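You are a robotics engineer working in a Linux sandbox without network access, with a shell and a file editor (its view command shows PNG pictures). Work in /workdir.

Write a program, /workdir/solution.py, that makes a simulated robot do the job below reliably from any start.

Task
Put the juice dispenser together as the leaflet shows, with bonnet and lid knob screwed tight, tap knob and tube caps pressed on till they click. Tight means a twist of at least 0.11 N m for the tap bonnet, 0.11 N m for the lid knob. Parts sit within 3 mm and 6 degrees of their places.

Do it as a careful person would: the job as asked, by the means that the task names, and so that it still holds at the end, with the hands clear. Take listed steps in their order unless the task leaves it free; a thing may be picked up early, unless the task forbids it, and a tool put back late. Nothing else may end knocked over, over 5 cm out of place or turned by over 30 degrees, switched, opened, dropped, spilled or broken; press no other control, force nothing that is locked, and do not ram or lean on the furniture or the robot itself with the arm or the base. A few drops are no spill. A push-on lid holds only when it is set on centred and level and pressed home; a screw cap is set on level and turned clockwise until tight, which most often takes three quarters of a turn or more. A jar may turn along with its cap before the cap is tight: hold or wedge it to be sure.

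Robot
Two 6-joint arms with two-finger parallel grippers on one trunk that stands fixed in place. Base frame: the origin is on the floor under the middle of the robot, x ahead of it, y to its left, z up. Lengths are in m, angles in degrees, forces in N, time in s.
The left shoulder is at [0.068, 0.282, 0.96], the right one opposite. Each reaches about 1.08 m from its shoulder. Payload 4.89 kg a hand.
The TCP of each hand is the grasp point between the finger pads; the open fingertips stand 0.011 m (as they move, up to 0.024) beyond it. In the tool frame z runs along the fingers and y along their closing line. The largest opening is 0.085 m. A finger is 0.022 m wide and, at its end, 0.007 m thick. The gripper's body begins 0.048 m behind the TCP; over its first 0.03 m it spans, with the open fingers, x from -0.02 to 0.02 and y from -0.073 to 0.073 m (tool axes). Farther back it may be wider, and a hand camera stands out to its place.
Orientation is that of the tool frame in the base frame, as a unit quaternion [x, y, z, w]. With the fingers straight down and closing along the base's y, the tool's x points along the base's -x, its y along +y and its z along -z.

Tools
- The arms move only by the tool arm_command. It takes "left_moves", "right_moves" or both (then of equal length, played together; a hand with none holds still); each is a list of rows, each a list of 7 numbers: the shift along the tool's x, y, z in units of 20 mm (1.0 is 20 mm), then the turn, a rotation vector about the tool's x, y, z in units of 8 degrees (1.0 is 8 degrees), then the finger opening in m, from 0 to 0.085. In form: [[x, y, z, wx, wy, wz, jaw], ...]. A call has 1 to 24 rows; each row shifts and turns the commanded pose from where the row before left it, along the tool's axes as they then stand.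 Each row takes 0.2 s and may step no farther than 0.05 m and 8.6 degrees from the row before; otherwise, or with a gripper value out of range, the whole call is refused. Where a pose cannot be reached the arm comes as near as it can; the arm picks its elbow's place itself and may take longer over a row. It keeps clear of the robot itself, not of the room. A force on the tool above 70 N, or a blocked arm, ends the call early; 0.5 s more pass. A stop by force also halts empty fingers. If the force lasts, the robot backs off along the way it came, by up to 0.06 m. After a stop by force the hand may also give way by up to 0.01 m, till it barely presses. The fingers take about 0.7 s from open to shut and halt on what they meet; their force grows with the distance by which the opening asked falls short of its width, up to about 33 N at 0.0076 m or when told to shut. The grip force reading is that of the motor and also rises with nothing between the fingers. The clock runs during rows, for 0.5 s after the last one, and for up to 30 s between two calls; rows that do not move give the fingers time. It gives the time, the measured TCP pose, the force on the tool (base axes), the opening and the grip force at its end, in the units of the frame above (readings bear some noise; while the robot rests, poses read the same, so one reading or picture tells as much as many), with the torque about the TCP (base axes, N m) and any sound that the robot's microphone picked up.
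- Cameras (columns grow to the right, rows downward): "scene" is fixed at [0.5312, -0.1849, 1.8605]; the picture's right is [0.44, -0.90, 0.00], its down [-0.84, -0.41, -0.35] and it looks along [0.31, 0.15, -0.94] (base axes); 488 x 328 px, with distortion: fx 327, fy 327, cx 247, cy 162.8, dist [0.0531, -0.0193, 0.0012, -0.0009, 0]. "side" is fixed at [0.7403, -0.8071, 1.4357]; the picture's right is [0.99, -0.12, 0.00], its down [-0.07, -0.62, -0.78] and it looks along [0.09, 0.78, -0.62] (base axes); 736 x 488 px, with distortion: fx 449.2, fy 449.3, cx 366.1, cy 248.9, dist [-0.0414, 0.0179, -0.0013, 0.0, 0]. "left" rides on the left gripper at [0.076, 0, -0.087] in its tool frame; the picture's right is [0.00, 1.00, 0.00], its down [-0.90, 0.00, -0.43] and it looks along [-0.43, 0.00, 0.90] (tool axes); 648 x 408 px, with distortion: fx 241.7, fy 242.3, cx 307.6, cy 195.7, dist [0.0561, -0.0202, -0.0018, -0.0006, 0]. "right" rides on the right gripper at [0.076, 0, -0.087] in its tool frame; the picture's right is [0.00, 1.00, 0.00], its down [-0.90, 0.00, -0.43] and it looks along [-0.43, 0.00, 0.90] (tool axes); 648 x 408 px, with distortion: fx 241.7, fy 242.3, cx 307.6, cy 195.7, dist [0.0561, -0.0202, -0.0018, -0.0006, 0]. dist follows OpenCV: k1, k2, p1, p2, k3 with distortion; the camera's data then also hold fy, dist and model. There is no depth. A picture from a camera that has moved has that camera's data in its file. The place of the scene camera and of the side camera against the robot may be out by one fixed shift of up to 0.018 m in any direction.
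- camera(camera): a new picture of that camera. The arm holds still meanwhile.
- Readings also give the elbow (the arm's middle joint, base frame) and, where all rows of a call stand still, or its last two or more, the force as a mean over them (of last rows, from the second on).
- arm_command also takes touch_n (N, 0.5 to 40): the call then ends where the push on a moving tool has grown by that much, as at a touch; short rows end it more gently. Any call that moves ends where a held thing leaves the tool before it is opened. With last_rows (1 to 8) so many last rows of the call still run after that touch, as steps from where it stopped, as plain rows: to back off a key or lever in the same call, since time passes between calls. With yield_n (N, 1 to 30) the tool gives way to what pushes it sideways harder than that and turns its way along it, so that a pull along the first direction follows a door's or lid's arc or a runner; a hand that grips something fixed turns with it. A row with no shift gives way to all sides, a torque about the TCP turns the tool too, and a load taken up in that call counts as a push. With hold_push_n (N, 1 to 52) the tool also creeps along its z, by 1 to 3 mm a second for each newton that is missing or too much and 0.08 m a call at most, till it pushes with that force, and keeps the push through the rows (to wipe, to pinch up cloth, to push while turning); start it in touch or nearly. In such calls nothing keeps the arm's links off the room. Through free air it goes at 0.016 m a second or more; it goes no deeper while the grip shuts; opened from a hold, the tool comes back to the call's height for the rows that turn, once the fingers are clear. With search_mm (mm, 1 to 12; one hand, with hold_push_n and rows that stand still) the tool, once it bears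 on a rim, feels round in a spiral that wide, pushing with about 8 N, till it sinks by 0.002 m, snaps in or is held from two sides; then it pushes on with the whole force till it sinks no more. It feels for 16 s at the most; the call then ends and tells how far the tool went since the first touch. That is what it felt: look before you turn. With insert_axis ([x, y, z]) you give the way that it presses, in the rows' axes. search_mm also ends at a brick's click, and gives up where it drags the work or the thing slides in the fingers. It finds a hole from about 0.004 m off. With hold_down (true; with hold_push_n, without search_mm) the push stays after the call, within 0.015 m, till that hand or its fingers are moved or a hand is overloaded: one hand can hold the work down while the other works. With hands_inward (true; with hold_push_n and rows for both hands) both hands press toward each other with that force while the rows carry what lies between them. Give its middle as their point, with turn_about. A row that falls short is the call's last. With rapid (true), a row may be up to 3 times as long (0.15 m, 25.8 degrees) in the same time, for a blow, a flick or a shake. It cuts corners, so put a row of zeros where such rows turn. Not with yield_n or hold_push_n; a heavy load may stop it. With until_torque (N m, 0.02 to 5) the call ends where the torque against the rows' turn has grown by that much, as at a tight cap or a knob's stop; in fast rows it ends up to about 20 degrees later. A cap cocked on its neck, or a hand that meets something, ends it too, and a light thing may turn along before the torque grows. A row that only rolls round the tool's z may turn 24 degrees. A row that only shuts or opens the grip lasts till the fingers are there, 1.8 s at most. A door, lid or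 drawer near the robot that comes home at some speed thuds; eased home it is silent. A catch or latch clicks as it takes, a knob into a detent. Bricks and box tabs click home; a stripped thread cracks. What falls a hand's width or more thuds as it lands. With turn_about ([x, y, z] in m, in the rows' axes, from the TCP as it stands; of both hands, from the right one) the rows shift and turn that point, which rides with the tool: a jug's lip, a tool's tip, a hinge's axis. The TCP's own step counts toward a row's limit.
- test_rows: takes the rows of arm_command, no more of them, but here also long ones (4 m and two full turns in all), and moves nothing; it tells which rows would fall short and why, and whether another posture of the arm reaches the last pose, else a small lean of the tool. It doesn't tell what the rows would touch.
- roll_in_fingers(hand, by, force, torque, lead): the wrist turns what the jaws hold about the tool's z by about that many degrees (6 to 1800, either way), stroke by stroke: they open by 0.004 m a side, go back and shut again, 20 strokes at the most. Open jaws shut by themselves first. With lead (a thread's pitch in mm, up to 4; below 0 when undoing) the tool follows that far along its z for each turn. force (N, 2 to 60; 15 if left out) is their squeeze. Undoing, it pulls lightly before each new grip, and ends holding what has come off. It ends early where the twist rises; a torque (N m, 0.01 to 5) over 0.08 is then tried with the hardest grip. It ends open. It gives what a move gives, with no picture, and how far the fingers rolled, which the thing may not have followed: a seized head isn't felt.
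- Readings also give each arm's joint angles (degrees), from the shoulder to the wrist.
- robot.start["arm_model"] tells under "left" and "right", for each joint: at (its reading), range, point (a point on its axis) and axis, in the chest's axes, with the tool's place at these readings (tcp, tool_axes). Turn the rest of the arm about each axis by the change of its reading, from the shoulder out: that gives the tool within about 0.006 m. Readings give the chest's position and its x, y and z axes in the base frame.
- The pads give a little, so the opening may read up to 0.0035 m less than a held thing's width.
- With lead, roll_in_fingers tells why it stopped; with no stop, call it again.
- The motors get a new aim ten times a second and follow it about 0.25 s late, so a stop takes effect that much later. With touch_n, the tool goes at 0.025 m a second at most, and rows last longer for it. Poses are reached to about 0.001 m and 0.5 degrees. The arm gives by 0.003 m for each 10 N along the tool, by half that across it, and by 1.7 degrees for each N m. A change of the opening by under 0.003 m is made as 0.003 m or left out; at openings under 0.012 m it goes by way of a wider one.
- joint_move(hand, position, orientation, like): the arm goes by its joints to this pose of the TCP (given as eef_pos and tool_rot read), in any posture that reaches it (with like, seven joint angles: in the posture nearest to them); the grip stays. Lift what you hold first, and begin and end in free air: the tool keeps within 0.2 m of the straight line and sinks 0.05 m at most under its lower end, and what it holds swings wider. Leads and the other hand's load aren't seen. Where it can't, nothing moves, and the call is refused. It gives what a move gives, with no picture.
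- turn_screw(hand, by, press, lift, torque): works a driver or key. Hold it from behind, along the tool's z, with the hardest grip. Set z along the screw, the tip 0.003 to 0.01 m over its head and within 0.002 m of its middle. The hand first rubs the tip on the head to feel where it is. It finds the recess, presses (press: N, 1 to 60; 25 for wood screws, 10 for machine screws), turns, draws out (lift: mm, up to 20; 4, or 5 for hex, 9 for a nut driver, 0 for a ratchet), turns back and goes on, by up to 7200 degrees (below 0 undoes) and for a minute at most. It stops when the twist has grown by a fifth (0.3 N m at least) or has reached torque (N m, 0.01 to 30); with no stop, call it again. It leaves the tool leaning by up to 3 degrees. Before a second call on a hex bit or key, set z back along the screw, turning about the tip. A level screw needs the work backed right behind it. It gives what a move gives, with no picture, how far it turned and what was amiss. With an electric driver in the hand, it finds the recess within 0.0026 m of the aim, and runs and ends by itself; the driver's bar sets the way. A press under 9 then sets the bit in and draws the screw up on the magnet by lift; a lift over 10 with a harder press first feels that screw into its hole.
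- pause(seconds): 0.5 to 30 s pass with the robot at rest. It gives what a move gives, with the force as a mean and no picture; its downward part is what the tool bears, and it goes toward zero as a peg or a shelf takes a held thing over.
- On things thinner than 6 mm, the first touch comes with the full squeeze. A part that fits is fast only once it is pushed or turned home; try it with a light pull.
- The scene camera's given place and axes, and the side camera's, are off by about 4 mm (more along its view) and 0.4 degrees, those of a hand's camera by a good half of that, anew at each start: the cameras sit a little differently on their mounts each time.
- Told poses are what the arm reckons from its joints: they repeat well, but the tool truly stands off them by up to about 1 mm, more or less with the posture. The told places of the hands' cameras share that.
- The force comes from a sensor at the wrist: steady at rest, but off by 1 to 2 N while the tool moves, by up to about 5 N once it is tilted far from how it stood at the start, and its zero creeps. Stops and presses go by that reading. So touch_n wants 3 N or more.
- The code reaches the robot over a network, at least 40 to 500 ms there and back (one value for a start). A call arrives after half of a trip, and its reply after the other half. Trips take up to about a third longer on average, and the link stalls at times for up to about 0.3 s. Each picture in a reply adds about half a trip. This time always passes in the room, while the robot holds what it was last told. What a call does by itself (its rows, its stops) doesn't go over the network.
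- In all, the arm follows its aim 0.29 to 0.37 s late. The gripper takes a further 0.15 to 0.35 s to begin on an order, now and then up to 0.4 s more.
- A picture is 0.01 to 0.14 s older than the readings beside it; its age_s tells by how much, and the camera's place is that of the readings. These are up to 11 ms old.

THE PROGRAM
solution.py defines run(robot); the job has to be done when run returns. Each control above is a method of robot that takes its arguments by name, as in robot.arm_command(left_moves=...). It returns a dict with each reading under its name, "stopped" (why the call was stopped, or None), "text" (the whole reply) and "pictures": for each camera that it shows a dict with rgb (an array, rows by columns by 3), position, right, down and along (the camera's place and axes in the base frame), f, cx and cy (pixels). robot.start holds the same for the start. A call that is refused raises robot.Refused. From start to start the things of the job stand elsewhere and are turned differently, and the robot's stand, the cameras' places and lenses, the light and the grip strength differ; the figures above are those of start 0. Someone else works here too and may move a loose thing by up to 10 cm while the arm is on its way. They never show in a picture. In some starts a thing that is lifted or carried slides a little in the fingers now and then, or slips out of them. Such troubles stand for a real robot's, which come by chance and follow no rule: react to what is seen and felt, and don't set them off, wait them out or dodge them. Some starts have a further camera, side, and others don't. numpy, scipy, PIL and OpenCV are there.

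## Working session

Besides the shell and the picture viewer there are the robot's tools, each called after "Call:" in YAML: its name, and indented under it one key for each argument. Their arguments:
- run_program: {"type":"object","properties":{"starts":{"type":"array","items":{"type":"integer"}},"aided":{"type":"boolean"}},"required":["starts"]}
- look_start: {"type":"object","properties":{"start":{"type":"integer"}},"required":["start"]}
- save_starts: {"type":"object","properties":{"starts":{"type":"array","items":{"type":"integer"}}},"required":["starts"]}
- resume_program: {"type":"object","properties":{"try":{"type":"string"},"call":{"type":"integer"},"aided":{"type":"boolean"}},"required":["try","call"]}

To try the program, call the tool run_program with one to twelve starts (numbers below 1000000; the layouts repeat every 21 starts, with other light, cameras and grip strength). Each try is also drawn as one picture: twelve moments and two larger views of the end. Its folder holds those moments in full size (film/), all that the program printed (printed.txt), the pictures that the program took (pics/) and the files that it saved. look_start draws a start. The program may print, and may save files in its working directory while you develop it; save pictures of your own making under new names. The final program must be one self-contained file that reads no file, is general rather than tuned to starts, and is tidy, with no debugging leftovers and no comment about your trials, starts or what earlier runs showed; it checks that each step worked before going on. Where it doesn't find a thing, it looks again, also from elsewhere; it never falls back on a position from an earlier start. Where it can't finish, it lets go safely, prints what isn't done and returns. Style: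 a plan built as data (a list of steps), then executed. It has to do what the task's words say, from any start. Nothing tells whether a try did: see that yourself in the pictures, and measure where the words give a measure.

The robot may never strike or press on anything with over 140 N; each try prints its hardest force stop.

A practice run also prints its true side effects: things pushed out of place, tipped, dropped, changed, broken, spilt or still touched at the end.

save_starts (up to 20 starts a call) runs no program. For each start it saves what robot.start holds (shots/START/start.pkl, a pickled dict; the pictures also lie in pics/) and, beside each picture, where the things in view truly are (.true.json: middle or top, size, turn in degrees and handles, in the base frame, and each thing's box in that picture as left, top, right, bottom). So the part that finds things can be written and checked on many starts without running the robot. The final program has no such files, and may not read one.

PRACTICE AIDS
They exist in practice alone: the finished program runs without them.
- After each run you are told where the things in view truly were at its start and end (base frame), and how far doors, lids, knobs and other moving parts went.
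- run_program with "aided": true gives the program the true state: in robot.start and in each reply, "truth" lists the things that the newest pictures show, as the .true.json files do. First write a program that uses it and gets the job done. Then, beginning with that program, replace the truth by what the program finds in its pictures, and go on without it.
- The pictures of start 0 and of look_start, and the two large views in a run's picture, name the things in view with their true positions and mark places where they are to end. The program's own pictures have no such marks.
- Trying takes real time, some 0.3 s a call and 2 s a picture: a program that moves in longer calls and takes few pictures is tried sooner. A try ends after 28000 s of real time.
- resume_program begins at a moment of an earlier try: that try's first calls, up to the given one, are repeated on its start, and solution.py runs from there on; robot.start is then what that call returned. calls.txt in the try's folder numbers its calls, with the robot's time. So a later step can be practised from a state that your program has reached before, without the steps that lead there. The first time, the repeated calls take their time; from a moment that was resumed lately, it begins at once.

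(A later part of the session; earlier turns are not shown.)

View /workdir/v/a.png

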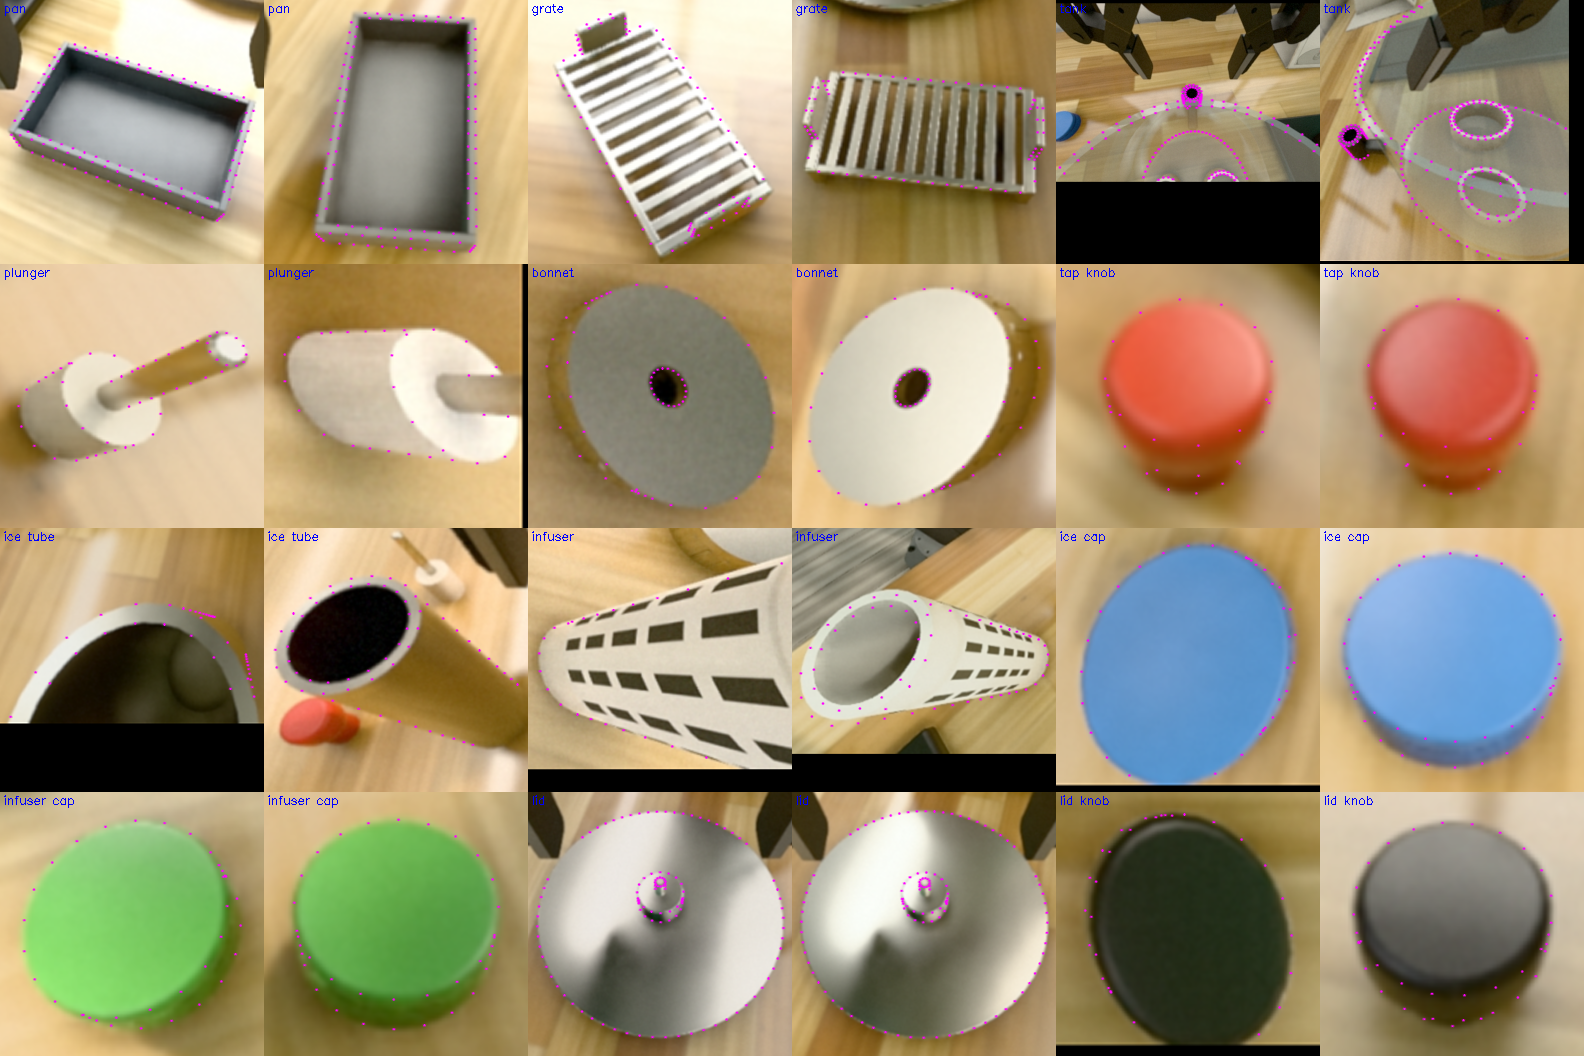

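```bash
cd /workdir && ls && wc -l src/*.py *.py && cat build.sh && cat src/a_core.py
```

```text
__pycache__
build.sh
bundle.py
dev.py
fd1.py
fh.py
fitdim.py
geo.py
lib0.py
mont.py
ortho.py
pics
runs
shots
solution.py
src
start0
v
  173 src/a_core.py
  102 src/b_shapes.py
  137 src/c_vision.py
  138 src/d_motion.py
   19 src/x_dev.py
   45 src/y_data.py
   18 src/y_servo.py
   68 bundle.py
   19 dev.py
   23 fd1.py
   44 fh.py
   62 fitdim.py
   21 geo.py
   61 lib0.py
   15 mont.py
   22 ortho.py
  531 solution.py
 1498 total
#!/bin/bash
# usage: build.sh [extra dev files...]
cd /workdir; cat src/[a-w]_*.py > solution.py; for f in "$@"; do cat src/$f.py >> solution.py; done; python3 -m py_compile solution.py
"""Assembles the juice dispenser as its leaflet shows.

Lengths are in metres and angles in degrees; the shapes of the parts alone are given in millimetres.
"""
from dataclasses import dataclass
from itertools import product

import cv2
import numpy as np
from scipy.optimize import least_squares
from scipy.spatial.transform import Rotation

MM = 0.001
UP = np.array([0.0, 0.0, 1.0])
TABLE_Z = 0.74
TABLE_HALF = np.array([0.35, 0.665])


class Trouble(Exception):
    """A step did not go as it should."""


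# ---------------------------------------------------------------- poses

def rot(vector):
    """Rotation matrix of a rotation vector in degrees."""
    return Rotation.from_rotvec(np.array(vector, float), degrees=True).as_matrix()


def rotvec(matrix):
    return Rotation.from_matrix(matrix).as_rotvec(degrees=True)


def wrap(angle, period=360.0):
    return (angle + period / 2) % period - period / 2


def bearing(vector):
    return float(np.degrees(np.arctan2(vector[1], vector[0])))


def heading(angle):
    return np.array([np.cos(np.radians(angle)), np.sin(np.radians(angle)), 0.0])


def norm(vector, axis=-1):
    return np.linalg.norm(vector, axis=axis)


class Pose:
    """A rigid transform; `@` chains it with another or applies it to points."""

    def __init__(self, p=(0.0, 0.0, 0.0), R=None):
        self.p = np.array(p, float)
        self.R = np.eye(3) if R is None else R

    def __matmul__(self, other):
        if isinstance(other, Pose):
            return Pose(self @ other.p, self.R @ other.R)
        return np.asarray(other, float) @ self.R.T + self.p

    def inv(self):
        return Pose(-self.p @ self.R, self.R.T)

    def shifted(self, shift):
        return Pose(self.p + shift, self.R)

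    def raised(self, height):
        return self.shifted(height * UP)

    def turned(self, angle, centre=None):
        """Turned about the vertical through `centre`."""
        centre = self.p if centre is None else centre
        turn = rot(angle * UP)
        return Pose(centre + turn @ (self.p - centre), turn @ self.R)

    @property
    def yaw(self):
        return bearing((self.R[0, 0] + self.R[1, 1], self.R[1, 0] - self.R[0, 1]))

    @property
    def tilt(self):
        return float(np.degrees(np.arccos(np.clip(self.R[2, 2], -1, 1))))


def upright(x, y, z, yaw=0.0):
    return Pose((x, y, z), rot(yaw * UP))


DOWN = np.diag([-1.0, 1.0, -1.0])


def tool_rot(yaw, lean=0.0):
    """Fingers down, the camera looking toward `yaw`, the fingers leaning that way by `lean`."""
    return rot(yaw * UP) @ rot((0, -lean, 0)) @ DOWN


def tool_yaw(pose):
    return Pose(R=pose.R @ DOWN).yaw


def between(a, b, step, turn, long_way=False):
    """Poses from a (left out) to b. The turn about the vertical is kept apart, so a load stays level."""
    yaw_a, yaw_b = tool_yaw(a), tool_yaw(b)
    spin = wrap(yaw_b - yaw_a)
    if long_way:
        spin -= 360 * np.sign(spin)
    lean_a, lean_b = rot(-yaw_a * UP) @ a.R, rot(-yaw_b * UP) @ b.R
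    swing = rotvec(lean_b @ lean_a.T)
    count = int(max(1, np.ceil(norm(b.p - a.p) / step), np.ceil(np.hypot(spin, norm(swing)) / turn)))
    t = np.arange(1, count + 1)[:, None] / count
    turns = rot((yaw_a + t * spin) * UP) @ rot(t * swing) @ lean_a
    return [Pose(p, R) for p, R in zip(a.p + t * (b.p - a.p), turns)]


# ---------------------------------------------------------------- the arms' build

UPPER_ARM, FOREARM, WRIST_LINK, WRIST_OFFSET, TOOL_LENGTH = 0.425, 0.392, 0.1, 0.134, 0.242
OPEN = 0.085


def arm_base(side):
    return np.array([0.06, 0.42 * side, 0.96])


def posture(side, poses):
    """Inverse kinematics with the elbow up.

    Gives for each pose the reach to spare, the last two joint angles and balls (x, y, z, radius) round the links.
    """
    p, R = np.array([q.p for q in poses]), np.array([q.R for q in poses])
    base, z = arm_base(side), R[:, :, 2]
    wrist = p - TOOL_LENGTH * z - base
    radius = np.maximum(norm(wrist[:, :2]), 0.2)
    phi = np.arctan2(wrist[:, 1], wrist[:, 0]) + side * np.arcsin(WRIST_OFFSET / radius)
    out = np.c_[np.cos(phi), np.sin(phi), 0 * phi]
    across = np.cross(UP, out)
    link = np.cross(z, across)
    bend = np.degrees(np.arctan2(norm(link), -side * (z * across).sum(1)))
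    link /= np.maximum(norm(link), 1e-6)[:, None]
    roll = np.degrees(np.arctan2((np.cross(link, R[:, :, 0]) * z).sum(1), -(link * R[:, :, 0]).sum(1)))
    inner = wrist - WRIST_LINK * link
    ahead, above = (inner * out).sum(1), inner[:, 2]
    span = np.hypot(ahead, above)
    cosine = (UPPER_ARM ** 2 + span ** 2 - FOREARM ** 2) / (2 * UPPER_ARM * span)
    lift = np.arctan2(above, ahead) + np.arccos(np.clip(cosine, -1, 1))
    elbow = UPPER_ARM * (np.cos(lift)[:, None] * out + np.sin(lift)[:, None] * UP)
    fore = inner + side * 0.127 * across
    chain = [(wrist, 0.055), ((wrist + inner) / 2, 0.048), (inner, 0.055), (inner - 0.02 * link, 0.055),
             ((inner + fore) / 2, 0.048), (fore + side * 0.01 * across, 0.058), (elbow, 0.075),
             (elbow - side * 0.13 * across, 0.075)]
    chain += [(fore + t * (elbow - fore), 0.047) for t in np.linspace(0.15, 0.85, 6)]
    balls = np.stack([np.c_[base + at, np.full(len(p), r)] for at, r in chain], 1)
    return UPPER_ARM + FOREARM - span, bend, roll, balls


def tip_reach(opening):
    """How far the fingertips stand beyond the TCP."""
    return np.sqrt(0.0575 ** 2 - (opening / 2 - 0.0057) ** 2) - 0.033


def hand_balls(opening):
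    """Balls (x, y, z, radius) round the hand and its camera, in the tool frame."""
    w, tip = opening / 2 / MM, tip_reach(opening) / MM
    quarter = [(7.5, w + 3.5, tip - 4, 4), (7.5, w + 3.5, tip - 15, 4), (7.5, w + 3.5, tip - 28, 4),
               (2, w + 9, tip - 18, 6), (2, w + 10, tip - 33, 8), (8, w + 25.5, tip - 51, 7.5),
               (12, w + 7.5, tip - 44.5, 8), (8, (w + 85) / 2, (tip - 120) / 2, 8),
               (7, 60, -70, 9), (7, 60, -85, 9), (6, 40, -80, 14), (10, 18, -88, 20)]
    balls = [(a * x, b * y, z, r) for x, y, z, r in quarter for a in (-1, 1) for b in (-1, 1)]
    balls += [(0, 0, -118, 41), (0, 0, -150, 43), (0, 0, -190, 45), (81, 0, -98, 32), (52, 0, -120, 22)]
    return np.array(balls, float) * MM
```

```bash
cd /workdir && cat src/b_shapes.py src/c_vision.py
```

```text
# ---------------------------------------------------------------- the parts' shapes

@dataclass
class Solid:
    """An upright cylinder or box in a part's frame (mm), hollow if it has a wall."""
    z0: float
    z1: float
    r: float = 0.0
    half: tuple = (0.0, 0.0)
    at: tuple = (0.0, 0.0)
    wall: float = 0.0
    edges: str = "top foot side"
    opaque: bool = True

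    def distance(self, points):
        """Signed distance of points in the part's frame (m)."""
        q = np.abs(points[..., :2] / MM - self.at) - self.half
        flat = norm(np.maximum(q, 0)) + np.minimum(q.max(-1), 0) - self.r
        if self.wall:
            flat = np.maximum(flat, -flat - self.wall)
        high = np.abs(points[..., 2] / MM - (self.z0 + self.z1) / 2) - (self.z1 - self.z0) / 2
        return (np.hypot(np.maximum(flat, 0), np.maximum(high, 0)) + np.minimum(np.maximum(flat, high), 0)) * MM

    def rim(self, z, inset=0.0):
        """Points with tangents along a level outline."""
        if self.r:
            count = int(np.clip(self.r * 1.2, 12, 72)) // 4 * 4
            a = (np.arange(count) + 0.5) * 2 * np.pi / count
            out = np.c_[np.cos(a), np.sin(a)]
            flat, tangent = (self.r - inset) * out, out[:, ::-1] * (-1, 1)
        else:
            corners = np.array([(1, 1), (-1, 1), (-1, -1), (1, -1)]) * np.subtract(self.half, inset)
            sides = [(a, b, int(np.clip(length / 3, 0, 20))) for a, b, length in
                     zip(corners, np.roll(corners, -1, 0), 2 * self.half)]
            flat = np.vstack([np.linspace(a, b, n + 2)[1:-1] for a, b, n in sides])
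            tangent = np.vstack([np.tile((b - a) / norm(b - a), (n, 1)) for a, b, n in sides])
        return np.c_[flat + self.at, np.full(len(flat), z), tangent, np.zeros(len(flat))]

    def flanks(self, eye):
        """Points with tangents along the upright outlines that an eye (mm) sees."""
        if self.r:
            to_eye = eye[:2] - self.at
            spread = np.degrees(np.arccos(min(1.0, self.r / norm(to_eye))))
            feet = [self.r * heading(bearing(to_eye) + sign * spread)[:2] for sign in (-1, 1)]
        else:
            feet = np.array(list(product((-1, 1), repeat=2))) * self.half
        heights = np.linspace(self.z0, self.z1, 2 + int(np.clip((self.z1 - self.z0) / 4, 2, 10)))[1:-1]
        return np.array([[*(foot + self.at), z, *UP] for foot in feet for z in heights])

    def outline(self, eye):
        makers = {"top": lambda: self.rim(self.z1), "foot": lambda: self.rim(self.z0),
                  "bore": lambda: self.rim(self.z1, self.wall), "side": lambda: self.flanks(eye / MM)}
        return np.vstack([np.zeros((0, 6))] + [makers[edge]() for edge in self.edges.split()])


# Each frame lies in the middle of the part's foot (stand and tank: on the tank's axis), x toward the front.
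SHAPES = {
    "stand": [Solid(0, 8, half=(128.5, 85), at=(43.5, 0), edges="top foot"),
              Solid(8, 11, half=(32, 54), at=(126, 0), wall=2.5, edges="top bore"),
              Solid(8, 105, 57.5, edges="side"), Solid(105, 112, 82, edges=""),
              Solid(112, 126, 82, wall=5.6, edges="top bore")],
    "pan": [Solid(0, 20, half=(28, 50), wall=2.5, edges="top bore foot side"), Solid(0, 2.5, half=(28, 50), edges="")],
    "grate": [Solid(11, 14, half=(24.5, 46.5), edges="top"), Solid(14, 31, half=(11, 1.2), at=(0, 44.5), edges="top side"),
              Solid(14, 31, half=(11, 1.2), at=(0, -44.5), edges="top side")],
    "tank": [Solid(0, 135, 75, wall=3, edges="top bore foot", opaque=False),
             Solid(3, 26, 25, at=(0, -35), wall=3.5, edges="top bore"), Solid(3, 26, 21, at=(0, 35), wall=3.5, edges="top bore"),
             Solid(10, 45, 15, at=(125, 0), wall=4, edges="top bore foot side"),
             Solid(15, 30, half=(18, 7), at=(93, 0), edges="")],
    "plunger": [Solid(0, 24, 10), Solid(24, 58, 3, edges="top side")],
    "bonnet": [Solid(0, 16, 20, wall=16.5, edges="top bore foot side")],
    "tap knob": [Solid(0, 14, 8.5, edges="foot side"), Solid(14, 26, 12.5)],
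    "ice tube": [Solid(0, 112, 20, wall=3, edges="top bore side")],
    "infuser": [Solid(0, 112, 16, wall=3, edges="top bore foot side")],
    "ice cap": [Solid(0, 15, 23.5)],
    "infuser cap": [Solid(0, 15, 19.5)],
    "lid": [Solid(0, 12, 77, edges="top"), Solid(12, 26, 14), Solid(26, 38, 3, edges="top side")],
    "lid knob": [Solid(0, 17, 11, edges="foot side"), Solid(17, 29, 17)],
    "leaflet": [Solid(-3, 0, half=(150, 212), at=(150, 0), edges="top")],
}


def distance_to(name, pose, points):
    local = pose.inv() @ points
    return np.min([solid.distance(local) for solid in SHAPES[name]], 0)


def load_balls(name):
    """Balls round a part, in its own frame."""
    balls = []
    for solid in SHAPES[name]:
        size = np.array([solid.half[0] + solid.r, solid.half[1] + solid.r, (solid.z1 - solid.z0) / 2])
        radius = np.clip(size.min(), 4, 12)
        inner = np.maximum(size - radius, 0)
        for z in np.linspace(-inner[2], inner[2], 1 + int(np.ceil(inner[2] / 12))):
            count = 1 + int(np.ceil(inner[:2].max() / 4))
            for a in np.linspace(0, 360, count, endpoint=False) if solid.r else ():
                balls.append([*(solid.at + inner[0] * heading(a)[:2]), z + solid.z0 + size[2], radius])
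            for i, j in product((-1, 0, 1), repeat=2) if not solid.r else ():
                balls.append([*(solid.at + inner[:2] * (i, j)), z + solid.z0 + size[2], radius])
    return np.unique(np.array(balls), axis=0) * MM


# ---------------------------------------------------------------- pictures

# Straight stretches of the open hand's outline as its camera sees them (tool frame, mm; mirrored in y).
HAND_OUTLINE = np.array([
    [-11, 42.6, 4, -11, 42.6, -24]])

# What the hand hides of its own camera's picture (pixels; mirrored about the middle column).
HAND_SHADOW = np.array([[-330, 350], [-262, 305], [-205, 298], [-170, 280], [-122, 222], [-80, 222], [-74, 275],
                        [-108, 348], [-100, 362], [0, 358], [0, 420], [-330, 420]])


class View:
    """A picture with its camera; `mount` corrects the camera's told pose."""

    def __init__(self, picture, mount=None, opening=None):
        self.told = Pose(picture["position"], np.array([picture[k] for k in ("right", "down", "along")], float).T)
        self.pose = self.told if mount is None else self.told @ mount
        self.focal = np.array([picture["f"], picture.get("fy", picture["f"])])
        self.centre = np.array([picture["cx"], picture["cy"]])
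        self.dist = np.array(picture.get("dist", np.zeros(5)), float)
        self.rgb = cv2.GaussianBlur(np.asarray(picture["rgb"], np.float32)[:, :, :3], (0, 0), 0.6)
        self.tone = np.log(self.rgb + 25)
        self.clear = np.zeros(self.rgb.shape[:2], np.uint8)
        self.clear[3:-3, 3:-3] = 1
        if opening is not None:
            self.mask_hand(opening)

    def mask_hand(self, opening):
        for sign in (-1, 1):
            for shut in np.linspace(0, OPEN - opening, 2):
                shadow = HAND_SHADOW + (shut * 1050, -shut * 200)
                shadow[:, 0] = sign * np.minimum(shadow[:, 0], 0) * (1.04 if sign > 0 else 1) + self.centre[0]
                if shut == OPEN - opening:
                    cv2.fillPoly(self.clear, [shadow.astype(np.int32)], 0)

    def project(self, points, pose=None):
        """Pixels of points in the base frame; far outside the picture for what is not before the lens."""
        pose = pose or self.pose
        local = (points - pose.p) @ pose.R
        depth = np.maximum(local[..., 2], 1e-3)
        x, y = local[..., 0] / depth, local[..., 1] / depth
        r2 = np.minimum(x * x + y * y, 3.0)
        k1, k2, p1, p2, k3 = self.dist
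        radial = 1 + r2 * (k1 + r2 * (k2 + r2 * k3))
        xy = np.stack([x * radial + 2 * p1 * x * y + p2 * (r2 + 2 * x * x),
                       y * radial + p1 * (r2 + 2 * y * y) + 2 * p2 * x * y], -1)
        return np.clip(xy * self.focal + self.centre, -2000, 2000)

    def sample(self, image, pixels, how=cv2.INTER_LINEAR):
        grid = pixels.astype(np.float32).reshape(-1, pixels.shape[-2], 2)
        return cv2.remap(image, grid, None, how).reshape(pixels.shape[:-1] + image.shape[2:])

    def sees(self, pixels):
        return self.sample(self.clear, pixels, cv2.INTER_NEAREST) > 0

    def trace(self, outline, pose=None):
        """Pixels and unit normals of outline points (x, y, z and a tangent)."""
        pixels = self.project(outline[:, :3], pose)
        along = self.project(outline[:, :3] + 1e-4 * outline[:, 3:], pose) - pixels
        return pixels, along[:, ::-1] * (-1, 1) / np.maximum(norm(along), 1e-9)[:, None]

    def edges(self, pixels, normals, spread):
        """For each pixel: how far along its normal the likeliest edge lies, and how clear that edge is (0 to 1)."""
        steps = np.arange(-3 * spread - 1, 3 * spread + 1.01, 0.25)
        across = pixels[:, None] + steps[:, None] * normals[:, None]
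        along = normals[:, None, ::-1] * (-1, 1)
        colours = np.mean([self.sample(self.rgb, across + k * along, cv2.INTER_CUBIC) for k in (-1.2, 0, 1.2)], 0)
        slope = norm(colours[:, 4:] - colours[:, :-4]) / (colours.mean((1, 2)) + 25)[:, None]
        before, here, after, steps = slope[:, :-2], slope[:, 1:-1], slope[:, 2:], steps[3:-3]
        merit = (here >= before) * (here > after) * np.sqrt(here) * np.exp(-0.5 * (steps / spread) ** 2)
        best = np.arange(len(pixels)), merit.argmax(1)
        before, here, after = before[best], here[best], after[best]
        offset = steps[best[1]] + np.clip(0.125 * (before - after) / np.minimum(before - 2 * here + after, -1e-9), -1, 1)
        return offset, (merit[best] > 0) * here ** 2 / (here ** 2 + 0.07 ** 2)


def placed(pose, outline):
    return np.c_[pose @ outline[:, :3], outline[:, 3:] @ pose.R.T]


def whole_outline(name, pose, view):
    outline = np.vstack([solid.outline(pose.inv() @ view.pose.p) for solid in SHAPES[name]])
    return outline * (MM, MM, MM, 1, 1, 1)


def in_sight(points, view, things):
    """Which points the view shows, with the things ({name: pose}) that may hide them."""
    clear = view.sees(view.project(points))
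    way = view.pose.p - points
    way /= norm(way)[:, None]
    rays = points[:, None] + way[:, None] * (np.r_[1:30:1.5, 30:200:4] * MM)[:, None]
    for name, pose in things.items():
        if name != "leaflet" and norm(rays[:, ::8] - pose.p).min() < 0.2:
            local = pose.inv() @ rays
            for solid in SHAPES[name]:
                if solid.opaque:
                    clear &= solid.distance(local).min(1) > -0.3 * MM
    return clear


def seen_outline(name, pose, view, others):
    outline = whole_outline(name, pose, view)
    return outline[in_sight(pose @ outline[:, :3], view, {**others, name: pose})]


def yellowness(tone):
    return (tone[..., 0] + tone[..., 1]) / 2 - tone[..., 2]


def find_table(views):
    """The table top's pose: where its outline has wood inside and none outside."""
    cell = 0.01
    xs, ys = np.arange(0.1, 1.9, cell), np.arange(-1.5, 1.5, cell)
    grid = np.stack(np.meshgrid(xs, ys, [TABLE_Z], indexing="ij"), -1)[:, :, 0]
    slope = np.zeros(grid.shape[:2] + (2,), np.float32)
    for view in views:
        pixels = view.project(grid)
        wood = cv2.GaussianBlur(yellowness(view.sample(view.tone, pixels)), (0, 0), 1.0)
        seen = cv2.erode(view.sees(pixels).astype(np.uint8), np.ones((7, 7), np.uint8))
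        slope += np.tanh(np.stack(np.gradient(wood), -1) / 0.08) * seen[..., None]
    best = (-np.inf, None)
    for yaw in np.arange(-25, 25.1, 1.0):
        stamp = np.zeros((171, 171, 2), np.float32)
        for axis, sign in product((0, 1), (-1, 1)):
            edge = np.zeros((int(2 * TABLE_HALF[1 - axis] / cell), 3))
            edge[:, axis] = sign * TABLE_HALF[axis]
            edge[:, 1 - axis] = np.linspace(-1, 1, len(edge)) * TABLE_HALF[1 - axis]
            turn = rot(yaw * UP)
            i, j = np.round((edge @ turn.T)[:, :2] / cell).astype(int).T + 85
            stamp[i, j] = -sign * turn[:2, axis]
        score = sum(cv2.filter2D(slope[..., k], -1, stamp[..., k], borderType=cv2.BORDER_CONSTANT) for k in (0, 1))
        i, j = np.unravel_index(score.argmax(), score.shape)
        if score[i, j] > best[0]:
            best = (score[i, j], upright(xs[i], ys[j], TABLE_Z, yaw))
    return best[1]
```

```bash
cd /workdir && cat src/d_motion.py src/x_dev.py src/y_data.py dev.py
```

```text
# ---------------------------------------------------------------- the room and the arms

class Room:
    """Where the table and the things on it are."""

    def __init__(self, table):
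        self.table = table
        self.things = {}

    def clearance(self, balls, skip=()):
        """For each row of balls, the smallest gap to the table, the walls and the things."""
        centres, radii = balls[..., :3], balls[..., 3]
        local = self.table.inv() @ centres
        gap = np.minimum(TABLE_HALF[0] + 0.02 - local[..., 0], TABLE_HALF[1] + 0.24 + local[..., 1])
        if "table" not in skip:
            gap = np.minimum(gap, local[..., 2])
        for name, pose in self.things.items():
            if name not in skip:
                near = norm(centres - pose.p) < (0.55 if name == "leaflet" else 0.32)
                gap[near] = np.minimum(gap[near], distance_to(name, pose, centres[near]))
        return (gap - radii).min(-1)


class Arm:
    def __init__(self, robot, name, room):
        self.robot, self.name, self.room = robot, name, room
        self.side = 1 if name == "left" else -1
        self.home = Pose((0.42, 0.33 * self.side, 1.08), tool_rot(0))
        self.other = None
        self.mount = Pose()
        self.jaw = OPEN
        self.load = None
        self.read(robot.start)
        self.aim = self.pose

    def read(self, reply):
        self.reply = reply
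        self.pose = Pose(reply[self.name + "_eef_pos"], Rotation.from_quat(reply[self.name + "_tool_rot"]).as_matrix())
        self.force = np.array(reply[self.name + "_contact_force"], float)
        self.torque = np.array(reply[self.name + "_torque"], float)
        self.width = reply[self.name + "_gripper_width"]
        return reply

    def send(self, rows, **options):
        moves = {self.name + "_moves": [[float(v) for v in row] for row in rows]}
        self.read(self.robot.arm_command(**moves, **options))
        for row in rows:
            self.aim = self.aim @ Pose(0.02 * np.array(row[:3]), rot(8 * np.array(row[3:6])))
        off, turn = self.pose.p - self.aim.p, rotvec(self.pose.R @ self.aim.R.T)
        share = 1.0 if self.reply["stopped"] or norm(off) > 0.001 or norm(turn) > 0.6 else 0.3
        self.aim = Pose(self.aim.p + share * off, rot(share * turn) @ self.aim.R)
        return self.reply

    def rows(self, poses):
        rows, last = [], self.aim
        for pose in poses:
            step = last.inv() @ pose
            rows.append([*step.p / 0.02, *rotvec(step.R) / 8, self.jaw])
            last = pose
        return rows

    def follow(self, poses, **options):
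        for k in range(0, len(poses), 24):
            if self.send(self.rows(poses[k:k + 24]), **options)["stopped"]:
                break
        return self.reply

    def line(self, goal, step=0.04, **options):
        return self.follow(between(self.aim, goal, step, 8), **options)

    def look(self):
        return View(self.robot.camera(camera=self.name)["pictures"][self.name], self.mount, self.width)

    def reaches(self, poses, spare=0.008):
        reach, bend, roll, _ = posture(self.side, poses)
        return (reach > spare) & (np.abs(roll) < 170) & (bend > 20) & (bend < 160)

    def gaps(self, poses, opening=None, skip=(), load=None):
        """The smallest gap of arm, hand and load to anything else, for each pose."""
        balls = hand_balls(self.jaw if opening is None else opening)
        if load:
            held = load_balls(load[0])
            balls = np.vstack([balls, np.c_[load[1] @ held[:, :3], held[:, 3]]])
            skip = (*skip, load[0])
        hand = np.array([np.c_[pose @ balls[:, :3], balls[:, 3]] for pose in poses])
        return self.room.clearance(np.concatenate([hand, posture(self.side, poses)[3]], 1), skip)

    def within_reach(self, pose, height):
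        """The pose at that height, drawn toward the shoulder as far as it needs to be."""
        inward = heading(bearing(arm_base(self.side) - pose.p))
        tries = [Pose((*pose.p[:2], height) + d * inward, pose.R) for d in np.arange(0, 0.3, 0.01)]
        return tries[int(np.argmax(self.reaches(tries)))]

    def route(self, start, goal, margin=0.02):
        """Legs of a free way from start to goal, as low and as direct as can be; None if there is none."""
        ends = self.gaps([start, goal], load=self.load) - 0.003
        for detour, height in product((False, True), (None, *np.arange(0.80, 1.26, 0.04))):
            stops = [start, goal]
            if height is not None:
                if height < min(start.p[2], goal.p[2]):
                    continue
                stops[1:1] = [self.within_reach(pose, max(height, pose.p[2])) for pose in (start, goal)]
            if detour:
                middle = Pose((start.p + goal.p) / 2, start.R)
                back = middle.shifted(0.22 * heading(bearing(arm_base(self.side) - middle.p)))
                stops.insert(len(stops) // 2, back if height is None else self.within_reach(back, height))
            legs = []
            for a, b in zip(stops, stops[1:]):
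                if norm(a.p - b.p) < 1e-4 and norm(rotvec(a.R.T @ b.R)) < 0.1:
                    continue
                for long_way in (False, True):
                    poses = between(a, b, 0.015, 6, long_way)
                    roll = posture(self.side, [a] + poses)[2]
                    if np.abs(np.diff(roll)).max() < 90:
                        break
                at = np.array([pose.p for pose in poses])
                wanted = np.min([np.full(len(at), margin), ends[0] + 0.3 * norm(at - start.p),
                                 ends[1] + 0.3 * norm(at - goal.p)], 0)
                if not self.reaches(poses, 0.002).all() or (self.gaps(poses, load=self.load) < wanted).any():
                    break
                legs.append((b, long_way))
            else:
                return legs
        return None

    def travel(self, goal):
        legs = self.route(self.aim, goal)
        if legs is None:
            raise Trouble(f"the {self.name} arm finds no free way")
        for stop, long_way in legs:
            if self.follow(between(self.aim, stop, 0.045, 8.3, long_way))["stopped"]:
                raise Trouble(f"the {self.name} arm was stopped on its way: {self.reply['stopped']}")

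    def park(self):
        if norm(self.pose.p - self.home.p) > 0.02:
            self.travel(self.home)


import pickle
np.set_printoptions(precision=4, suppress=True, linewidth=200)
TRUE_NAMES = {"juice dispenser stand": "stand", "drip pan": "pan", "drip grate": "grate", "juice tank": "tank", "tap plunger": "plunger",
    "ice tube": "ice tube", "fruit infuser": "infuser", "tank lid": "lid", "tap bonnet": "bonnet", "tap knob": "tap knob",
    "ice tube cap": "ice cap", "fruit infuser cap": "infuser cap", "lid knob": "lid knob", "juice dispenser leaflet": "leaflet"}
def true_poses(truth):
    out = {}
    for t in truth:
        n = TRUE_NAMES.get(t["name"])
        if n is None: continue
        yaw = t["yaw"] - 90
        P = upright(*t["centre"][:2], t["foot_top_z"][0], yaw)
        if n == "stand": P = P @ Pose((-0.0435, 0, 0))
        if n == "tank": P = P @ Pose((-0.0325, 0, 0))
        if n == "leaflet":
            P = upright(*t["centre"][:2], 0.75, t["yaw"] + 90) @ Pose((-0.085, 0, 0), rot((0, -56, 0)))
        P.true_tilt = t["tilt"]
        out[n] = P
    return out
SURVEY = [(-0.30, 0.42, 0), (-0.30, 0.13, 0), (-0.10, 0.12, 0), (-0.08, 0.22, -70), (-0.08, 0.40, 0), (-0.08, 0.42, 70)]
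def lean_to_reach(arm, p, yaw):
    toward = bearing(p - arm_base(arm.side))
    for lean in range(0, 50, 4):
        R = rot(lean * heading(toward - 90)) @ tool_rot(yaw)
        if arm.reaches([Pose(p, R)], 0.015)[0]: return Pose(p, R)
def run(robot):
    S = robot.start
    table = find_table([View(p, None, OPEN if c in ("left", "right") else None) for c, p in S["pictures"].items() if c != "side"])
    room = Room(table)
    arms = [Arm(robot, n, room) for n in ("left", "right")]
    log = []
    def snap(cam, tag, arm=None):
        o = robot.camera(camera=cam); p = dict(o["pictures"][cam]); p["rgb"] = cv2.imencode(".png", p["rgb"])[1]
        log.append(dict(cam=cam, tag=tag, pic=p, truth=o["truth"], tool=None if arm is None else (arm.pose.p, arm.pose.R), width=None if arm is None else arm.width))
        return o
    for a in arms: a.park()
    seen = true_poses(S["truth"]); seen.update(true_poses(snap("scene", "scene")["truth"]))
    for a in arms:
        for x, y, yaw in SURVEY:
            P = lean_to_reach(a, table @ (x, y * a.side, 0.28), table.yaw + yaw * a.side)
            a.travel(P); seen.update(true_poses(snap(a.name, "survey", a)["truth"]))
        a.park()
    room.things = seen
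    for a in arms:
        for n, T in list(seen.items()):
            if n == "leaflet": continue
            d = [norm((T.p - arm_base(s))[:2]) for s in (a.side, -a.side)]
            if d[0] > d[1]: continue
            spots = [(0, 0, max(s.z1 for s in SHAPES[n]) * MM)]
            if n == "stand": spots.append((0.126, 0, 0.03))
            if n == "tank": spots.append((0.125, 0, 0.06))
            for spot in spots:
                done = 0
                toward = bearing(T.p - arm_base(a.side))
                for yaws in ((0, 20, -20, 40, -40), (90, -90, 140, -140, 60, -60)):
                    for lean, yaw, h in product((0, 10, 20, 30, 40), yaws, (0.045, 0.07, 0.1)):
                        R = rot(lean * heading(toward - 90)) @ tool_rot(toward + yaw)
                        P = Pose(seen[n] @ spot - h * R[:, 2], R)
                        if a.reaches([P], 0.012)[0] and a.gaps([P])[0] > 0.02 and a.route(a.aim, P) is not None:
                            a.travel(P); e = [(a.pose.p - P.p) * 1000, rotvec(a.pose.R @ P.R.T)]
                            seen.update(true_poses(snap(a.name, n, a)["truth"])); break
                    else: pass
        a.park()
    pickle.dump(log, open("data.pkl", "wb"))
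import glob,pickle,time,sys,os
from PIL import Image, ImageDraw
for f in sorted(glob.glob('/workdir/src/[a-w]_*.py'))+['/workdir/src/x_dev.py']:
    exec(compile(open(f).read(),f,'exec'))
def dataset(path):
    log=pickle.load(open(path,'rb'))
    for e in log: e['pic']['rgb']=cv2.imdecode(e['pic']['rgb'],1)
    return log
DATA=sorted(glob.glob('/workdir/runs/*/data.pkl'))
def overlay(items,out,cols=6,size=264,gamma=.75,pad=8):
    """items: (view, pixels, label)"""
    M=Image.new('RGB',(cols*size,size*((len(items)+cols-1)//cols)))
    for k,(v,uv,label) in enumerate(items):
        lo=np.maximum(uv.min(0),0);hi=np.minimum(uv.max(0),v.rgb.shape[1::-1]);c=(lo+hi)/2;r=(hi-lo).max()/2+pad
        s=size/2/r;A=np.array([[-s,0,size/2+s*c[0]],[0,-s,size/2+s*c[1]]])
        im=cv2.warpAffine((255*(np.clip(v.rgb,0,255)/255)**gamma).astype(np.uint8),A,(size,size),flags=cv2.INTER_CUBIC)
        for u in uv@A[:,:2].T+A[:,2]: cv2.circle(im,(int(u[0]*8),int(u[1]*8)),5,(255,0,255),-1,cv2.LINE_AA,3)
        cv2.putText(im,label,(3,12),0,.4,(0,0,255));M.paste(Image.fromarray(im),((k%cols)*size,(k//cols)*size))
    M.save(out)
```

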